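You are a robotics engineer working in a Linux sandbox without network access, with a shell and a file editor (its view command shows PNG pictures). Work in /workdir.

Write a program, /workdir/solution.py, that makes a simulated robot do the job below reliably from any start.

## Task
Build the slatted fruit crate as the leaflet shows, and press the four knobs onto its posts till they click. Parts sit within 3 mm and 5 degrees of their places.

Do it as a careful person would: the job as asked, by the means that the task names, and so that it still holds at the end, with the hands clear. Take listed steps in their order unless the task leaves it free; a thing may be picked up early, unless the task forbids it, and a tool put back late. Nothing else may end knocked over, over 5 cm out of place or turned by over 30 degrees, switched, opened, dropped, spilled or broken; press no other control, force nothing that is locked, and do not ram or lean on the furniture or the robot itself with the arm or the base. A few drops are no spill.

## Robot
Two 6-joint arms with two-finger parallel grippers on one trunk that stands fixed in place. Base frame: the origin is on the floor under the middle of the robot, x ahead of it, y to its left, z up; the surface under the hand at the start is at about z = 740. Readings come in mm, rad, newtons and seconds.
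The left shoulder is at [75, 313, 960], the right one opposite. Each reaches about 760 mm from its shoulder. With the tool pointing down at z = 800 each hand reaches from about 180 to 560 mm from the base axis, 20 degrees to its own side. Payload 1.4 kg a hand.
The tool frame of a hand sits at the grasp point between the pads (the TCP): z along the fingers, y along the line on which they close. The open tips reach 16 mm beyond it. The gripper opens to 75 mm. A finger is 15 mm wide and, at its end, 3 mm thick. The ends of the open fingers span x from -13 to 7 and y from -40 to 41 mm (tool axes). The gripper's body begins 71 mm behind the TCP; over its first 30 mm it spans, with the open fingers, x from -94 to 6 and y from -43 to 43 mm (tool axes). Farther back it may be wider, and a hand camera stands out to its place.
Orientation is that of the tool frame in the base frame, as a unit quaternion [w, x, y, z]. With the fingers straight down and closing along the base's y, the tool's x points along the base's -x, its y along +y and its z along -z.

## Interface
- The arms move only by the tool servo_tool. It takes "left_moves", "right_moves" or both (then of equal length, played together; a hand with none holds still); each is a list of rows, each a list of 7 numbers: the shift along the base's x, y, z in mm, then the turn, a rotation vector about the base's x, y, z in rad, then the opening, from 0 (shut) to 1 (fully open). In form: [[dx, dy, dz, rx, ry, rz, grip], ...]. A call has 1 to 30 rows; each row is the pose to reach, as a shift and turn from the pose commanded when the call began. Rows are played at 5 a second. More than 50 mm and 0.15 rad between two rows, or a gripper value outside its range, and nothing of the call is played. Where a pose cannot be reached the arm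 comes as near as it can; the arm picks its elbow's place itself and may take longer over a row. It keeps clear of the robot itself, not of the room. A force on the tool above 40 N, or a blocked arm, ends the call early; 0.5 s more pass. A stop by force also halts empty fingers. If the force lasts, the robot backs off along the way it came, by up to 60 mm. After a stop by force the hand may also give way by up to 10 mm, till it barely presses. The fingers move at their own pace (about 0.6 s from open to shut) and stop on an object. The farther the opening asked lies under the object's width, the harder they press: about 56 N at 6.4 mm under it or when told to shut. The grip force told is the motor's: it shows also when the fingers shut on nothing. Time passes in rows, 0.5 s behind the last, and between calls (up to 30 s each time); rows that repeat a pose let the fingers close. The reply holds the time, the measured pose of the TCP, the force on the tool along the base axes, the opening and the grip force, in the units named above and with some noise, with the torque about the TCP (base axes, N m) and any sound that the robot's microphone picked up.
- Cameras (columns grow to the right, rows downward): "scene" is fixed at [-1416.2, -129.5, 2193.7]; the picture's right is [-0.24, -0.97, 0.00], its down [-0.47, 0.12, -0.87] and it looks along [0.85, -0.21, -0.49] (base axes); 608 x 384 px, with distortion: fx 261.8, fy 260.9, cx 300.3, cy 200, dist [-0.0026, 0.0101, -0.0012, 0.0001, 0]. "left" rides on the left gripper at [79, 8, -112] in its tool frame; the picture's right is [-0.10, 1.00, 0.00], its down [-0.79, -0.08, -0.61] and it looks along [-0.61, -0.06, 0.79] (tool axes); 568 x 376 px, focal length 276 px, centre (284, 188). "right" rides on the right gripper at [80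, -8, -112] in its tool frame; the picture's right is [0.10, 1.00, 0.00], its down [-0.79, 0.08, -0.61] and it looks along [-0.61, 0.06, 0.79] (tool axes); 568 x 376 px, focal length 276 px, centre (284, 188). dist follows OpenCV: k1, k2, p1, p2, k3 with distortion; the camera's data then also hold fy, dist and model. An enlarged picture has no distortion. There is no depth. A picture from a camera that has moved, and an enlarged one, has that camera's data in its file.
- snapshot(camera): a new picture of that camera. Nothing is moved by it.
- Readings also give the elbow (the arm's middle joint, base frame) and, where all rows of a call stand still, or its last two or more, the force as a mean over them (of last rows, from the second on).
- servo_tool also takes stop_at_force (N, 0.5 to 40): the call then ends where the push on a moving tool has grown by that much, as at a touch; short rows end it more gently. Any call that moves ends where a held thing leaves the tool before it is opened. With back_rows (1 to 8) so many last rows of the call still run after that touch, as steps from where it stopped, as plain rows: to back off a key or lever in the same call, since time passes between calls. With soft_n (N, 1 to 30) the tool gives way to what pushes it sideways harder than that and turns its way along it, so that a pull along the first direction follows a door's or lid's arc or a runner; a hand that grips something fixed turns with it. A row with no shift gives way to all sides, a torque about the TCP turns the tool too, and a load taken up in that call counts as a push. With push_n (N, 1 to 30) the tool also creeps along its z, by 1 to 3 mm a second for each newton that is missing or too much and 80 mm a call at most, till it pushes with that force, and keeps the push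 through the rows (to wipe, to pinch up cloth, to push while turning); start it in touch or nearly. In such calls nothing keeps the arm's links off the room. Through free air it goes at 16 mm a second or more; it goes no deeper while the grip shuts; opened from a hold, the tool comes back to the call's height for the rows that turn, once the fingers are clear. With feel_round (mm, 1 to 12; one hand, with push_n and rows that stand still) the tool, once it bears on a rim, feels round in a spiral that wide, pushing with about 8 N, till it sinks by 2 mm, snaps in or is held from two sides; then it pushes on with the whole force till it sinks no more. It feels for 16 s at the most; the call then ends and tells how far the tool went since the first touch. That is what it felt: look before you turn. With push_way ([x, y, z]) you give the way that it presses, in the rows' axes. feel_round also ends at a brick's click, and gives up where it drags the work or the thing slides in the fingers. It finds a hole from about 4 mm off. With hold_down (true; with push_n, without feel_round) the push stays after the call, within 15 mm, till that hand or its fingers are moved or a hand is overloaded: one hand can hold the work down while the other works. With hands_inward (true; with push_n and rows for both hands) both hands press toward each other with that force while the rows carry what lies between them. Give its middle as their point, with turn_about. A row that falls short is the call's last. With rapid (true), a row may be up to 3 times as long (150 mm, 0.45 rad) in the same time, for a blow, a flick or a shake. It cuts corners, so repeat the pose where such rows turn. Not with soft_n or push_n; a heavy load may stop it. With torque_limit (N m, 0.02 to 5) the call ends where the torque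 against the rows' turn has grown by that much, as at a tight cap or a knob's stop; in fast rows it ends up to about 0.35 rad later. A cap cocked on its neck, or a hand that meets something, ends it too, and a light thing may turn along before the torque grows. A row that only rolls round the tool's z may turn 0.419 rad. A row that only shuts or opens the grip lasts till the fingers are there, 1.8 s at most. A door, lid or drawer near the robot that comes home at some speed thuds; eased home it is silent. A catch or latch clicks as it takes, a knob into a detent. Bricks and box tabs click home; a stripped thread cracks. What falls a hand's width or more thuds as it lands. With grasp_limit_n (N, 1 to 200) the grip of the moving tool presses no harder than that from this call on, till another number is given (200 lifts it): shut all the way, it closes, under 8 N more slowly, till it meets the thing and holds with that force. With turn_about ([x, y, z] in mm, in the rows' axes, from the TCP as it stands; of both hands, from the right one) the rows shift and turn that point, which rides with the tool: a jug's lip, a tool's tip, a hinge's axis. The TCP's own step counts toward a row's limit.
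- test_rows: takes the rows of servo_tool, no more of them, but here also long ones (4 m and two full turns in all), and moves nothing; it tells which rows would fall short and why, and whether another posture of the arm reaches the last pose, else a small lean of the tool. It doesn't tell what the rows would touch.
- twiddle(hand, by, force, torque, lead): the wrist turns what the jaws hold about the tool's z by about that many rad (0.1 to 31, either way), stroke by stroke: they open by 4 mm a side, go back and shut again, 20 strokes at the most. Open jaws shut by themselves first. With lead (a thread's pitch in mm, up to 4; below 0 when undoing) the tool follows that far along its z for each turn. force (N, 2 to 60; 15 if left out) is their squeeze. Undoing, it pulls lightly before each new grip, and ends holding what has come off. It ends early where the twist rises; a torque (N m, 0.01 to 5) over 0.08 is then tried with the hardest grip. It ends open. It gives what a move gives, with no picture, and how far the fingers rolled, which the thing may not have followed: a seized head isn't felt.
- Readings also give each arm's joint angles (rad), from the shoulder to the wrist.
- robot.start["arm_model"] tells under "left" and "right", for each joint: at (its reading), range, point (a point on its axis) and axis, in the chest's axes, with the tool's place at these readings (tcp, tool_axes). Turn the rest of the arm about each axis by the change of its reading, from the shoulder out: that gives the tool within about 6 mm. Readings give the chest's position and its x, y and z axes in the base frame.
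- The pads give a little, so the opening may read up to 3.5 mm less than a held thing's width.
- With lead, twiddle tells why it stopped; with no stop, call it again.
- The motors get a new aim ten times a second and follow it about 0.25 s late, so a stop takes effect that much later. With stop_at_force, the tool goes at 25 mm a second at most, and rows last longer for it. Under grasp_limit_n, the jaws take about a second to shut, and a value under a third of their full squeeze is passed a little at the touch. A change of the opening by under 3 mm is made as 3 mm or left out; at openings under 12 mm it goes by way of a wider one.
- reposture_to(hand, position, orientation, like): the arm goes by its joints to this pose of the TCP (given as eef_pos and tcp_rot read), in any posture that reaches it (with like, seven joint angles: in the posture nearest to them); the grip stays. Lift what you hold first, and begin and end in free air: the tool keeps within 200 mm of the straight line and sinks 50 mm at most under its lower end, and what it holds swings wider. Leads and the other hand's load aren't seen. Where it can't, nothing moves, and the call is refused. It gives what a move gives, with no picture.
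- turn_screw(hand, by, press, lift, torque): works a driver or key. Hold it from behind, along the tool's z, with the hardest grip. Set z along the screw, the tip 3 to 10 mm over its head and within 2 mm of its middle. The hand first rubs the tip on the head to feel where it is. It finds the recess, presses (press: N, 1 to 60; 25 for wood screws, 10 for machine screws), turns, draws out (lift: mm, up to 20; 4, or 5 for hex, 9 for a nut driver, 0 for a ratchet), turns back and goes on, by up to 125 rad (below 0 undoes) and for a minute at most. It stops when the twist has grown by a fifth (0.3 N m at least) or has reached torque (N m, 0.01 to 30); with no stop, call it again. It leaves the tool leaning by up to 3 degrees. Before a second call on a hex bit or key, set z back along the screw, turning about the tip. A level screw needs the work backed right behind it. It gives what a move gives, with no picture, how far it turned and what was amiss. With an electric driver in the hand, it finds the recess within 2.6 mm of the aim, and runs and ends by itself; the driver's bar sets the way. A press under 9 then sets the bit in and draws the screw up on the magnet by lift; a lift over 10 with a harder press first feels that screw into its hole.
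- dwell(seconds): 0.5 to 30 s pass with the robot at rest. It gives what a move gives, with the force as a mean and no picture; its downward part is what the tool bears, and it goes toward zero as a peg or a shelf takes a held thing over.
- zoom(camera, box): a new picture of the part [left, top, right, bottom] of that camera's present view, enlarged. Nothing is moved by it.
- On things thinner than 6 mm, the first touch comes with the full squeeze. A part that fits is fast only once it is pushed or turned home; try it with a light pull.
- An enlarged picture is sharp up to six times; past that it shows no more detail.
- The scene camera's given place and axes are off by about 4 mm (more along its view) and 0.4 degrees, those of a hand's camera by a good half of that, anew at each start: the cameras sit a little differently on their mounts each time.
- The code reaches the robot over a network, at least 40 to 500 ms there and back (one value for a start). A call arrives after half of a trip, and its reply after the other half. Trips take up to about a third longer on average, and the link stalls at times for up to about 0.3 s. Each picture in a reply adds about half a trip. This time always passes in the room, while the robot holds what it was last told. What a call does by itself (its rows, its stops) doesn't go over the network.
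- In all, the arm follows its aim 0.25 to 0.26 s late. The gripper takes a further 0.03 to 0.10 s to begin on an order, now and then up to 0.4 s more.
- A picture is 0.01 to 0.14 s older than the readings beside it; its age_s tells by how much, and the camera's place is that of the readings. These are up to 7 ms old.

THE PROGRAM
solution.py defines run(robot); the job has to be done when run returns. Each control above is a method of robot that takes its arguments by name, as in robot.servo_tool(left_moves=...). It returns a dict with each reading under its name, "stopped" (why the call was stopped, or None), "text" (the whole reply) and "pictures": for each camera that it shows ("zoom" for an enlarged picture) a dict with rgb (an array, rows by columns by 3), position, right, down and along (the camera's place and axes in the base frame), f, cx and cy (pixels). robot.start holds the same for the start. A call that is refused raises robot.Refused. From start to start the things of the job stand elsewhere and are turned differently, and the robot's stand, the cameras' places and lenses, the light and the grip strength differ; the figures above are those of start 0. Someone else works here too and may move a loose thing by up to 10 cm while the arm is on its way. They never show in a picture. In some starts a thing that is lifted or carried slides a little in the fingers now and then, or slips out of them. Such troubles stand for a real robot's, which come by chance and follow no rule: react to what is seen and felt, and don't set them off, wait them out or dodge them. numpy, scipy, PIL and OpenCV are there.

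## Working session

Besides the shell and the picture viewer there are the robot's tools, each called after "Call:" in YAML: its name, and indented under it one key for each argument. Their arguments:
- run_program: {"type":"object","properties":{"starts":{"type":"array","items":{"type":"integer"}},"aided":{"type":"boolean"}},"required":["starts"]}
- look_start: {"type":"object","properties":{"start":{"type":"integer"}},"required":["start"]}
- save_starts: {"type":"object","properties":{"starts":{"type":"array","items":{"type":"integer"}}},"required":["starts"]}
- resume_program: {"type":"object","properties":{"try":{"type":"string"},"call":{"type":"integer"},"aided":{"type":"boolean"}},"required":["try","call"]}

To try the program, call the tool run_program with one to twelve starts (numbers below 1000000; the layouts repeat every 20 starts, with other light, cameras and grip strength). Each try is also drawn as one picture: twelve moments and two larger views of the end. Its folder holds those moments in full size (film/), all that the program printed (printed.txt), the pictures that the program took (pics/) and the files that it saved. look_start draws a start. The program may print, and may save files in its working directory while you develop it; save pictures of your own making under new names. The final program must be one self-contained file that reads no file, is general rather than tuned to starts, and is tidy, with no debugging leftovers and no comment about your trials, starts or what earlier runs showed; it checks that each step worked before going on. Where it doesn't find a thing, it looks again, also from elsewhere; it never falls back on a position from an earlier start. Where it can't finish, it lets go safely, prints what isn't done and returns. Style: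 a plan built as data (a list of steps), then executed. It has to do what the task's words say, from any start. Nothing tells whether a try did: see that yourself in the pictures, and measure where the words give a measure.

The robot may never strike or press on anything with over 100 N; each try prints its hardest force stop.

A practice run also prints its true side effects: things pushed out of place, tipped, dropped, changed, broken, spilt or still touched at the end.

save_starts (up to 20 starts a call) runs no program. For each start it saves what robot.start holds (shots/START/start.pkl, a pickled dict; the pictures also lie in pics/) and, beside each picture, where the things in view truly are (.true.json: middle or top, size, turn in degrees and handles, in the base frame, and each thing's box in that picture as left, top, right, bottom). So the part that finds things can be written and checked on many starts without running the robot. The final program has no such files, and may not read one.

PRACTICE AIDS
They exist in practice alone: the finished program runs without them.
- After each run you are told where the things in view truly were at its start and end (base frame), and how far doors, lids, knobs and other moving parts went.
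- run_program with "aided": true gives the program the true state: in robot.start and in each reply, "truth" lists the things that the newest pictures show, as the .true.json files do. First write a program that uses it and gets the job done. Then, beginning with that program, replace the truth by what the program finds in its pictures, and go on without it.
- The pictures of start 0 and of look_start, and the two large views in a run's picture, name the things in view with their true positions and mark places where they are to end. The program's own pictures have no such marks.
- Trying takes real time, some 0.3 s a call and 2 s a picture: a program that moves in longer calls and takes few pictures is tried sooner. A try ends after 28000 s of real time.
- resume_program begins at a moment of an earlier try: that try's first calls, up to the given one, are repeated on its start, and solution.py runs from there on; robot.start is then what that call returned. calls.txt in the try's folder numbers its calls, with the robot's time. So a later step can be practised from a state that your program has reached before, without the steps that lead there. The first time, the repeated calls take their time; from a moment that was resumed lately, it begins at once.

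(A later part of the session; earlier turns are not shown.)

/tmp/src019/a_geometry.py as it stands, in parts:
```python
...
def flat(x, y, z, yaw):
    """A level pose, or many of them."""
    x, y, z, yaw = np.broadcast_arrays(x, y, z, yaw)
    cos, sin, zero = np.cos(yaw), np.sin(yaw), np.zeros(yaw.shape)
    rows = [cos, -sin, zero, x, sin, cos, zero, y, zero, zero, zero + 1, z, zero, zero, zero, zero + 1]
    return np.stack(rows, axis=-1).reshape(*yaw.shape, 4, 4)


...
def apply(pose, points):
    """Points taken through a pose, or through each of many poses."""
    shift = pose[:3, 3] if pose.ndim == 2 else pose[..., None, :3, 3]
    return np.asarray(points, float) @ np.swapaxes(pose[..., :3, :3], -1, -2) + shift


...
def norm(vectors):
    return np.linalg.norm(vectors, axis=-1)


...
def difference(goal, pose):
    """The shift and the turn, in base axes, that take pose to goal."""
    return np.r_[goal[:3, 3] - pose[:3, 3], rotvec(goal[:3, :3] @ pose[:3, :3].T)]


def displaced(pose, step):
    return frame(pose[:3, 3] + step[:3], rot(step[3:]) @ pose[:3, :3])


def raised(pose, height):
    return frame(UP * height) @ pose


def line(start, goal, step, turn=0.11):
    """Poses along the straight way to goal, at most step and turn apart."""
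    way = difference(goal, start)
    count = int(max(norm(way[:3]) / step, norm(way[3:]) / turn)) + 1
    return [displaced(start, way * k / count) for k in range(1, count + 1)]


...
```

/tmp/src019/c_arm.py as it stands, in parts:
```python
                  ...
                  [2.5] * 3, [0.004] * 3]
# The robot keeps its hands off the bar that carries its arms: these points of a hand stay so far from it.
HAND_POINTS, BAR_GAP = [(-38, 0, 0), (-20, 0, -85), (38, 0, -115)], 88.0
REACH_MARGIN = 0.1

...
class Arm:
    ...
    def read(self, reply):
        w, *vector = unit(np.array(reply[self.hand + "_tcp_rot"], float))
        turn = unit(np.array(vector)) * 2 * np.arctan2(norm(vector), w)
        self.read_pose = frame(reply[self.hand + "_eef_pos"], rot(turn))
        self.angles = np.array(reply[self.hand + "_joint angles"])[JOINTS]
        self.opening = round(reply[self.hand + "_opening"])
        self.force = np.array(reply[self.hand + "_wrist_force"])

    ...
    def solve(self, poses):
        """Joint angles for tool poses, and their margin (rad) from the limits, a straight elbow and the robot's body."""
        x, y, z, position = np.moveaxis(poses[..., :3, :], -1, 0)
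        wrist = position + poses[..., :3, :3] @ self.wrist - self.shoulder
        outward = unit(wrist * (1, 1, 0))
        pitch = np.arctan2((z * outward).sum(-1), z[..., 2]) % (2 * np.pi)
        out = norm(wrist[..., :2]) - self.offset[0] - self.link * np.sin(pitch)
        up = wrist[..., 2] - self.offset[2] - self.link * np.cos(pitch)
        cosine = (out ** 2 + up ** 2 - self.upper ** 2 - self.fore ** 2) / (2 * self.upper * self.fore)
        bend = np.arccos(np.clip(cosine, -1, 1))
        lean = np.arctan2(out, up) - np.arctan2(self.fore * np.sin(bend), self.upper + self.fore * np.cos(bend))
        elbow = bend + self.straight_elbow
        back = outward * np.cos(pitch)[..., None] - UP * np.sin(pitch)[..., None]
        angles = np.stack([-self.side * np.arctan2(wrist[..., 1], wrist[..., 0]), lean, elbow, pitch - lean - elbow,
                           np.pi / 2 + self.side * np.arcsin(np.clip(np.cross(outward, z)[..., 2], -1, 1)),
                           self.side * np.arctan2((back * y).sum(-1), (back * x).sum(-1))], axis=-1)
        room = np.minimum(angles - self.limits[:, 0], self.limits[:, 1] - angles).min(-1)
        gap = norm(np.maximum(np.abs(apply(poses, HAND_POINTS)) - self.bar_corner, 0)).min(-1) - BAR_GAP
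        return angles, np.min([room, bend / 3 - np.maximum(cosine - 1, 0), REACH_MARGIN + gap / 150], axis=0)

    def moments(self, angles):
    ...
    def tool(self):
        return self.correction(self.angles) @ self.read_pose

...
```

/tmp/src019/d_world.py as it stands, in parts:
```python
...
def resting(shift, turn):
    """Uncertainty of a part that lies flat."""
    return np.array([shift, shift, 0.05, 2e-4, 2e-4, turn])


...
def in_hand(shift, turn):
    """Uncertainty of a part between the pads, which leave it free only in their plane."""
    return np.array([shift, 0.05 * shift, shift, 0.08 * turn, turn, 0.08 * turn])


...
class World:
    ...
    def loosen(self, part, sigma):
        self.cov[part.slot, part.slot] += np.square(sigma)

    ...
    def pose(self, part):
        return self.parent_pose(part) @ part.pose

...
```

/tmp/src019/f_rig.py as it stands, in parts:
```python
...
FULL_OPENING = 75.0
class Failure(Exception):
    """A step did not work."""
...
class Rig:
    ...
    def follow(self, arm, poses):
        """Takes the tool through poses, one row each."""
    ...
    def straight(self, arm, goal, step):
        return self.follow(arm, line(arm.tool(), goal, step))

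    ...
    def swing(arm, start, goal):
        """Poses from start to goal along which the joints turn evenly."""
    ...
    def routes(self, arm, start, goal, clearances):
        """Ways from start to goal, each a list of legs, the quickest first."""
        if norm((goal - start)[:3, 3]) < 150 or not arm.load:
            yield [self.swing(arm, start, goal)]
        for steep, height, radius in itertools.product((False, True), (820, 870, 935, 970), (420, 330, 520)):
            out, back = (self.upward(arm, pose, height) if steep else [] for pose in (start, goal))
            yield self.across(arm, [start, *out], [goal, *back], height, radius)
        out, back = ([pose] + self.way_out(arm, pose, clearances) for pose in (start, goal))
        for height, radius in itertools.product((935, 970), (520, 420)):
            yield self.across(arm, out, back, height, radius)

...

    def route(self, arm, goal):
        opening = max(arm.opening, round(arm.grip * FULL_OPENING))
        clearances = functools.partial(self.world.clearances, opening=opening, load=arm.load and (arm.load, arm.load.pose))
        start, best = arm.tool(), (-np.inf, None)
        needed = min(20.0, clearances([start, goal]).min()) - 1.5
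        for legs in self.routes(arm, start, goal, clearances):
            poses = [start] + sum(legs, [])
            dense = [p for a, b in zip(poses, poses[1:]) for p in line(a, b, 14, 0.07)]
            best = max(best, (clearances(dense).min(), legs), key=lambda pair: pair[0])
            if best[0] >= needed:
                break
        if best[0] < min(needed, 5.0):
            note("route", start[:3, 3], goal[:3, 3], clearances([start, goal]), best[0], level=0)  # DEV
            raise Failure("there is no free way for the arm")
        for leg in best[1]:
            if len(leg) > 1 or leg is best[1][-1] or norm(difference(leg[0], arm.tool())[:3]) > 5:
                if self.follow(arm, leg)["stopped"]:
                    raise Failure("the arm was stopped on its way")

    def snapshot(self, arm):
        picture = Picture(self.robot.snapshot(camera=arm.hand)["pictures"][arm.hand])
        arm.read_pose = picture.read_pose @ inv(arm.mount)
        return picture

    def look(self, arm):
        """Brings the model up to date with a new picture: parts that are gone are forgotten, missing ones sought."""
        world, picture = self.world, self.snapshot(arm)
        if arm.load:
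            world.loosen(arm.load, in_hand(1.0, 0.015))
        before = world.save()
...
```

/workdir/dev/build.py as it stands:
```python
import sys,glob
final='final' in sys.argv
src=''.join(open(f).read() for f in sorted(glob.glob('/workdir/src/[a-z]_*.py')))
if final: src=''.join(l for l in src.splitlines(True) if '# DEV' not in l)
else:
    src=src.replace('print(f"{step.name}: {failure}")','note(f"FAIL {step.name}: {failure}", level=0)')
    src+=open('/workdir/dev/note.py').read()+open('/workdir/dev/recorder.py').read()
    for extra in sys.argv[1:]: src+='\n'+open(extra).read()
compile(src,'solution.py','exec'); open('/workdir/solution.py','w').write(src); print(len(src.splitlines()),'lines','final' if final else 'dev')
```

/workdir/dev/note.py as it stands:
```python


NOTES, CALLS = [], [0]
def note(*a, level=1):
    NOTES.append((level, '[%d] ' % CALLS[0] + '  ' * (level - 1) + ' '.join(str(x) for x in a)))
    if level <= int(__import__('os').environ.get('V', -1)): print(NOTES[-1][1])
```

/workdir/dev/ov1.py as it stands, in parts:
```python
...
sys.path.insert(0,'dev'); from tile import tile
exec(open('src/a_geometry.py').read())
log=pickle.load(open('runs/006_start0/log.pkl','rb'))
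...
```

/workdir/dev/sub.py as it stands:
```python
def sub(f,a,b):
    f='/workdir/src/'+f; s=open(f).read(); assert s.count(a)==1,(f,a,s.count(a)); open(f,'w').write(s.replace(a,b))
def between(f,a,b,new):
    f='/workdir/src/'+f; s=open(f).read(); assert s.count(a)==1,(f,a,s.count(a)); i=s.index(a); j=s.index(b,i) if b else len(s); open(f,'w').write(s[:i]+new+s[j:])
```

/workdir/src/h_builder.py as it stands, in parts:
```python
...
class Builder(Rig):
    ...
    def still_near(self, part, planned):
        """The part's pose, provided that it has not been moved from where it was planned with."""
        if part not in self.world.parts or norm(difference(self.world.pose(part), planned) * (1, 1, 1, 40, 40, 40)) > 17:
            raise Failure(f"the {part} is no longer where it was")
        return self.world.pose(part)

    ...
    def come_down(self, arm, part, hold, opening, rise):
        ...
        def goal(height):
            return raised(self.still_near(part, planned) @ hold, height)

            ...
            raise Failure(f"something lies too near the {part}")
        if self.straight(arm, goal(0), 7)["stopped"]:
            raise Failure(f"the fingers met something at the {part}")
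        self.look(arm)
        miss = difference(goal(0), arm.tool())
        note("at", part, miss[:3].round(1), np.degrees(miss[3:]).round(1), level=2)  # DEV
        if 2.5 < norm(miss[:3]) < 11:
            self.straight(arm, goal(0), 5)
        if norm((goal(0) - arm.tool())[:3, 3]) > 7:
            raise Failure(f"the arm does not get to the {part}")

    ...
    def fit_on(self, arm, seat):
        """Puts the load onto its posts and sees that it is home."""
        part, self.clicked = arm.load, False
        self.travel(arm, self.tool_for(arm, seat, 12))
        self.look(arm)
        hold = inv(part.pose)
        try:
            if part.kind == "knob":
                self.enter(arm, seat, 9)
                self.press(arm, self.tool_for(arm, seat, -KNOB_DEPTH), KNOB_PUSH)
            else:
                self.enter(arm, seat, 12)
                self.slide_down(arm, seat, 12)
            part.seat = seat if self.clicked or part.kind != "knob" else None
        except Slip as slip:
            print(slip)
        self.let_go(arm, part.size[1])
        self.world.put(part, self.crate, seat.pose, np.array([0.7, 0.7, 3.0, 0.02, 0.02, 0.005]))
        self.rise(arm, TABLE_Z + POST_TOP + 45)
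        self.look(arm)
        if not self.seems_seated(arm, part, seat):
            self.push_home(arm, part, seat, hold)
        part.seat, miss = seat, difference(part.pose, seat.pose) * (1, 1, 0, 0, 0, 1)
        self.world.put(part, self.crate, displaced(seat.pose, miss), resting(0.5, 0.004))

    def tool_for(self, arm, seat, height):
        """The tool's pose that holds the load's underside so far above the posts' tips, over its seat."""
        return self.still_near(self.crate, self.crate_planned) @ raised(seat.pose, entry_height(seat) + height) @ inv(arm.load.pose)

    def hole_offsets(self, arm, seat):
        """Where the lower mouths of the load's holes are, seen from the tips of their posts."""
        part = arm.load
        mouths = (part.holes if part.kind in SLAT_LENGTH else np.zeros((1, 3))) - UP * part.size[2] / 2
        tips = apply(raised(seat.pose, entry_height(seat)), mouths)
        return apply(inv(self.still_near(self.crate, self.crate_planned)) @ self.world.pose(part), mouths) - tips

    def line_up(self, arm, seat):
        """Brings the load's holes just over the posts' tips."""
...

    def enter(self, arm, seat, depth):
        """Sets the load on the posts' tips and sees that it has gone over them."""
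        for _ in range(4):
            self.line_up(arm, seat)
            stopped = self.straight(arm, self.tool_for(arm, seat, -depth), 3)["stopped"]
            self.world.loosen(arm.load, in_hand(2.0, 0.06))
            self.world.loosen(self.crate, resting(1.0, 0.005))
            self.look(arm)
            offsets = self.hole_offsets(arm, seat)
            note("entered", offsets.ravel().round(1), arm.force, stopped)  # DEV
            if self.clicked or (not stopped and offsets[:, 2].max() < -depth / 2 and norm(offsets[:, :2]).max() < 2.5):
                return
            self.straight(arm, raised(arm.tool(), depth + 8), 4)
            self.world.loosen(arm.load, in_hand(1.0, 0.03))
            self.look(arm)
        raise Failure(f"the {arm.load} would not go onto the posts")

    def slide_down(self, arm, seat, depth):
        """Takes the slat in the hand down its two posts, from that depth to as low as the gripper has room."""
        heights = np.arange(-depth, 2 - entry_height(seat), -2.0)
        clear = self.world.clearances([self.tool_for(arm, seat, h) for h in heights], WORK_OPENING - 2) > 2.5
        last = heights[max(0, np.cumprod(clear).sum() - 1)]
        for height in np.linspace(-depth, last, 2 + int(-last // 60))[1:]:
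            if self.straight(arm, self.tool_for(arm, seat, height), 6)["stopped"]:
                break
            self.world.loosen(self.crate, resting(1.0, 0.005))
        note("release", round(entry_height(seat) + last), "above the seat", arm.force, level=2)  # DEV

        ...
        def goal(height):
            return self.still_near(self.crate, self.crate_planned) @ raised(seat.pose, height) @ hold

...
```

```bash
cd /workdir && export OMP_NUM_THREADS=1 OPENBLAS_NUM_THREADS=1 && cat > /tmp/e.py <<'E'
exec(open('/workdir/dev/sub.py').read())
between('c_arm.py','# The robot keeps its hands off','REACH_MARGIN = 0.1','''# The robot keeps its hands off itself: these points of a hand stay so far from the bar that
# carries the arms, and the last of them, the camera, so far from the shoulder's housing.
HAND_POINTS = [(-38, 0, 0), (-20, 0, -85), (38, 0, -115), (79, 0, -112)]
BAR_GAPS, SHOULDER_GAP = (88, 88, 88, 44), 98
''')
sub('c_arm.py','''        gap = norm(np.maximum(np.abs(apply(poses, HAND_POINTS)) - self.bar_corner, 0)).min(-1) - BAR_GAP
        return angles, np.min([room, bend / 3 - np.maximum(cosine - 1, 0), REACH_MARGIN + gap / 150], axis=0)
''','''        stretch = bend / 3 - np.maximum(cosine - 1, 0)
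        return angles, np.min([room, stretch, REACH_MARGIN + self.body_gap(poses) / 150], axis=0)

    def body_gap(self, poses):
        """How much nearer to the robot's body the hand may come at these tool poses."""
        points = apply(poses, HAND_POINTS)
        from_bar = norm(np.maximum(np.abs(points) - self.bar_corner, 0)) - BAR_GAPS
        camera = points[..., -1, :] - self.shoulder
        from_shoulder = np.hypot(norm(camera[..., :2]), np.maximum(camera[..., 2] - 60, 0)) - SHOULDER_GAP
        return np.minimum(from_bar.min(-1), from_shoulder)
''')
between('f_rig.py','    def route(self, arm, goal):','    def snapshot(','''    def route(self, arm, goal):
        """Takes the first way that is no tighter than its ends, or else the widest."""
        def clearances(tools):
            opening, load = max(arm.opening, round(arm.grip * FULL_OPENING)), arm.load and (arm.load, arm.load.pose)
            return np.minimum(self.world.clearances(tools, opening, load), arm.body_gap(np.array(tools)) + 20)

        start, widest, way = arm.tool(), -np.inf, None
        needed = min(20.0, clearances([start, goal]).min()) - 1.5
        for legs in self.routes(arm, start, goal, clearances):
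            poses = [start] + sum(legs, [])
            width = clearances([pose for a, b in zip(poses, poses[1:]) for pose in line(a, b, 14, 0.07)]).min()
            if width > widest:
                widest, way = width, legs
            if width >= needed:
                break
        if widest < min(needed, 5.0):
            note("route", start[:3, 3], goal[:3, 3], clearances([start, goal]), widest, level=0)  # DEV
            raise Failure("there is no free way for the arm")
        for leg in way:
            start = arm.tool()
            if len(leg) > 1 or leg is way[-1] or separation(leg[0], start) > 5:
                if self.follow(arm, leg)["stopped"]:
                    raise Failure("the arm was stopped on its way")
                if separation(leg[-1], arm.tool(), 100) > 14: note("short of the goal", difference(leg[-1], arm.tool()))  # DEV
                if separation(leg[-1], arm.tool(), 100) > 40:
                    self.follow(arm, self.swing(arm, arm.tool(), start))
                    raise Failure("the arm could not follow its way")

''')
sub('a_geometry.py','''def displaced(pose, step):''','''def separation(first, second, lever=0.0):
    """How far apart two poses are; a turn counts as the arc that it makes at this lever."""
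    return norm(difference(first, second) * np.repeat([1, lever], 3))


def displaced(pose, step):''')
sub('h_builder.py','norm(difference(self.world.pose(part), planned) * (1, 1, 1, 40, 40, 40)) > 17','separation(self.world.pose(part), planned, 40) > 17')
sub('h_builder.py','norm((goal(0) - arm.tool())[:3, 3]) > 7','separation(goal(0), arm.tool()) > 7')
sub('f_rig.py','norm((goal - start)[:3, 3]) < 150','separation(goal, start) < 150')
between('h_builder.py','    def enter(self, arm, seat, depth):','    def slide_down(','''    def enter(self, arm, seat, depth):
        """Sets the load on the posts' tips and sees that it has gone over them. Gives the aim at which it did.

        A slat hides its near post, so where it catches, that end is tried a little to either side.
        """
        outward = np.sign(seat.pose[:3, 3] @ seat.pose[:3, 1]) * (seat.kind != "knob")
        for aside in outward * np.array([0, 2.5, -2.5, 3.5]):
            aim = seat._replace(pose=seat.pose @ flat(0, 0.7 * aside, 0, -aside / 380))
            self.line_up(arm, aim)
            stopped = self.straight(arm, self.tool_for(arm, aim, -depth), 3)["stopped"]
            self.world.loosen(arm.load, in_hand(2.0, 0.06))
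            self.world.loosen(self.crate, resting(1.0, 0.005))
            self.look(arm)
            offsets = self.hole_offsets(arm, seat)
            note("entered", offsets.ravel().round(1), arm.force, stopped)  # DEV
            if self.clicked or (not stopped and offsets[:, 2].max() < -depth / 2 and norm(offsets[:, :2]).max() < 5):
                return aim
            self.straight(arm, raised(arm.tool(), depth + 8), 4)
            self.world.loosen(arm.load, in_hand(1.0, 0.03))
            self.look(arm)
        raise Failure(f"the {arm.load} would not go onto the posts")

''')
sub('h_builder.py','''                self.enter(arm, seat, 12)
                self.slide_down(arm, seat, 12)
''','''                self.slide_down(arm, self.enter(arm, seat, 12), 12)
''')
E
python3 /tmp/e.py && python3 dev/build.py && time V=0 python3 dev/dry.py
```

```text
2380 lines dev
1 OK moves 2 pulls 1 crate [436. -40.] 69.0 looks 144 calls 225 rows 1394 14s
0 OK moves 4 pulls 1 crate [412. 120.] 51.0 looks 156 calls 237 rows 1425 18s
2 OK moves 2 pulls 1 crate [ 424. -100.] 46.0 looks 144 calls 224 rows 1364 15s
3 OK moves 2 pulls 1 crate [ 436. -180.] -10.0 looks 144 calls 220 rows 1368 13s
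4 OK moves 2 pulls 1 crate [400.  20.] 88.0 looks 144 calls 226 rows 1429 13s
5 OK moves 5 pulls 1 crate [412.  20.] -87.0 looks 162 calls 255 rows 1599 22s
6 OK moves 2 pulls 1 crate [472.   0.] 59.0 looks 144 calls 225 rows 1368 13s
7 OK moves 2 pulls 1 crate [ 424. -100.] 36.0 looks 144 calls 222 rows 1386 15s
8 OK moves 4 pulls 1 crate [460. 120.] 40.0 looks 156 calls 245 rows 1411 20s
9 OK moves 4 pulls 1 crate [460. -40.] 61.0 looks 156 calls 237 rows 1488 13s
10 OK moves 3 pulls 1 crate [412.  20.] -85.0 looks 150 calls 236 rows 1556 17s
11 OK moves 4 pulls 1 crate [400.  20.] -89.0 looks 156 calls 246 rows 1600 20s
12 OK moves 2 pulls 1 crate [424.  20.] 82.0 looks 144 calls 227 rows 1394 13s
13 OK moves 2 pulls 1 crate [ 484. -140.] -31.0 looks 144 calls 220 rows 1411 13s
15 OK moves 1 pulls 1 crate [ 376. -180.] 3.0 looks 138 calls 209 rows 1338 15s
14 OK moves 6 pulls 1 crate [472.  20.] 57.0 looks 168 calls 273 rows 1720 34s
16 OK moves 3 pulls 1 crate [424. -80.] 44.0 looks 150 calls 229 rows 1369 15s
17 OK moves 2 pulls 1 crate [484.  60.] 60.0 looks 144 calls 222 rows 1398 11s
18 OK moves 1 pulls 1 crate [ 400. -200.] -1.0 looks 138 calls 208 rows 1338 10s
19 OK moves 2 pulls 1 crate [ 460. -120.] -20.0 looks 144 calls 222 rows 1412 13s
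real	2m50.209s
user	5m11.064s
sys	0m2.033s
```

```bash
cd /workdir && ls && ls src dev && wc -l src/*.py solution.py && python3 dev/build.py && python3 -c "import ast;ast.parse(open('solution.py').read())"
```

```text
dev
pics
runs
shots
solution.py
src
start0
dev:
base0.py
build.py
calib.py
cams1.pkl
cams4.pkl
cams6.pkl
classes.py
colours.py
cover.py
det1.py
dry.py
dry2.py
dry3.py
edges.json
edges.py
entries.py
f1.pkl
f1.py
fit1.py
fitshow.py
k10.py
k2.py
k3.py
k4.py
k5.py
k6.py
k7.py
k8.py
k9.py
kin.py
knobset.pkl
knobset.py
layouts.png
layouts.py
lib.py
motion1.py
note.py
ov0.py
ov1.py
patches.pkl
probe1.py
raw.py
recorder.py
refit.py
render.py
replay.py
resume.py
seek.py
shortfalls.py
show.py
snap.py
sub.py
surveys.py
t.png
t2.png
table_extent.py
tile.py
tips.py
x_drop.py
x_inject.py
x_keepout.py
x_knob.py
x_tumble.py

src:
a_geometry.py
b_picture.py
c_arm.py
d_world.py
e_search.py
f_rig.py
g_planner.py
h_builder.py
z_run.py
   264 src/a_geometry.py
    93 src/b_picture.py
   129 src/c_arm.py
   386 src/d_world.py
   298 src/e_search.py
   244 src/f_rig.py
   390 src/g_planner.py
   510 src/h_builder.py
    10 src/z_run.py
  2380 solution.py
  4704 total
2380 lines dev
```

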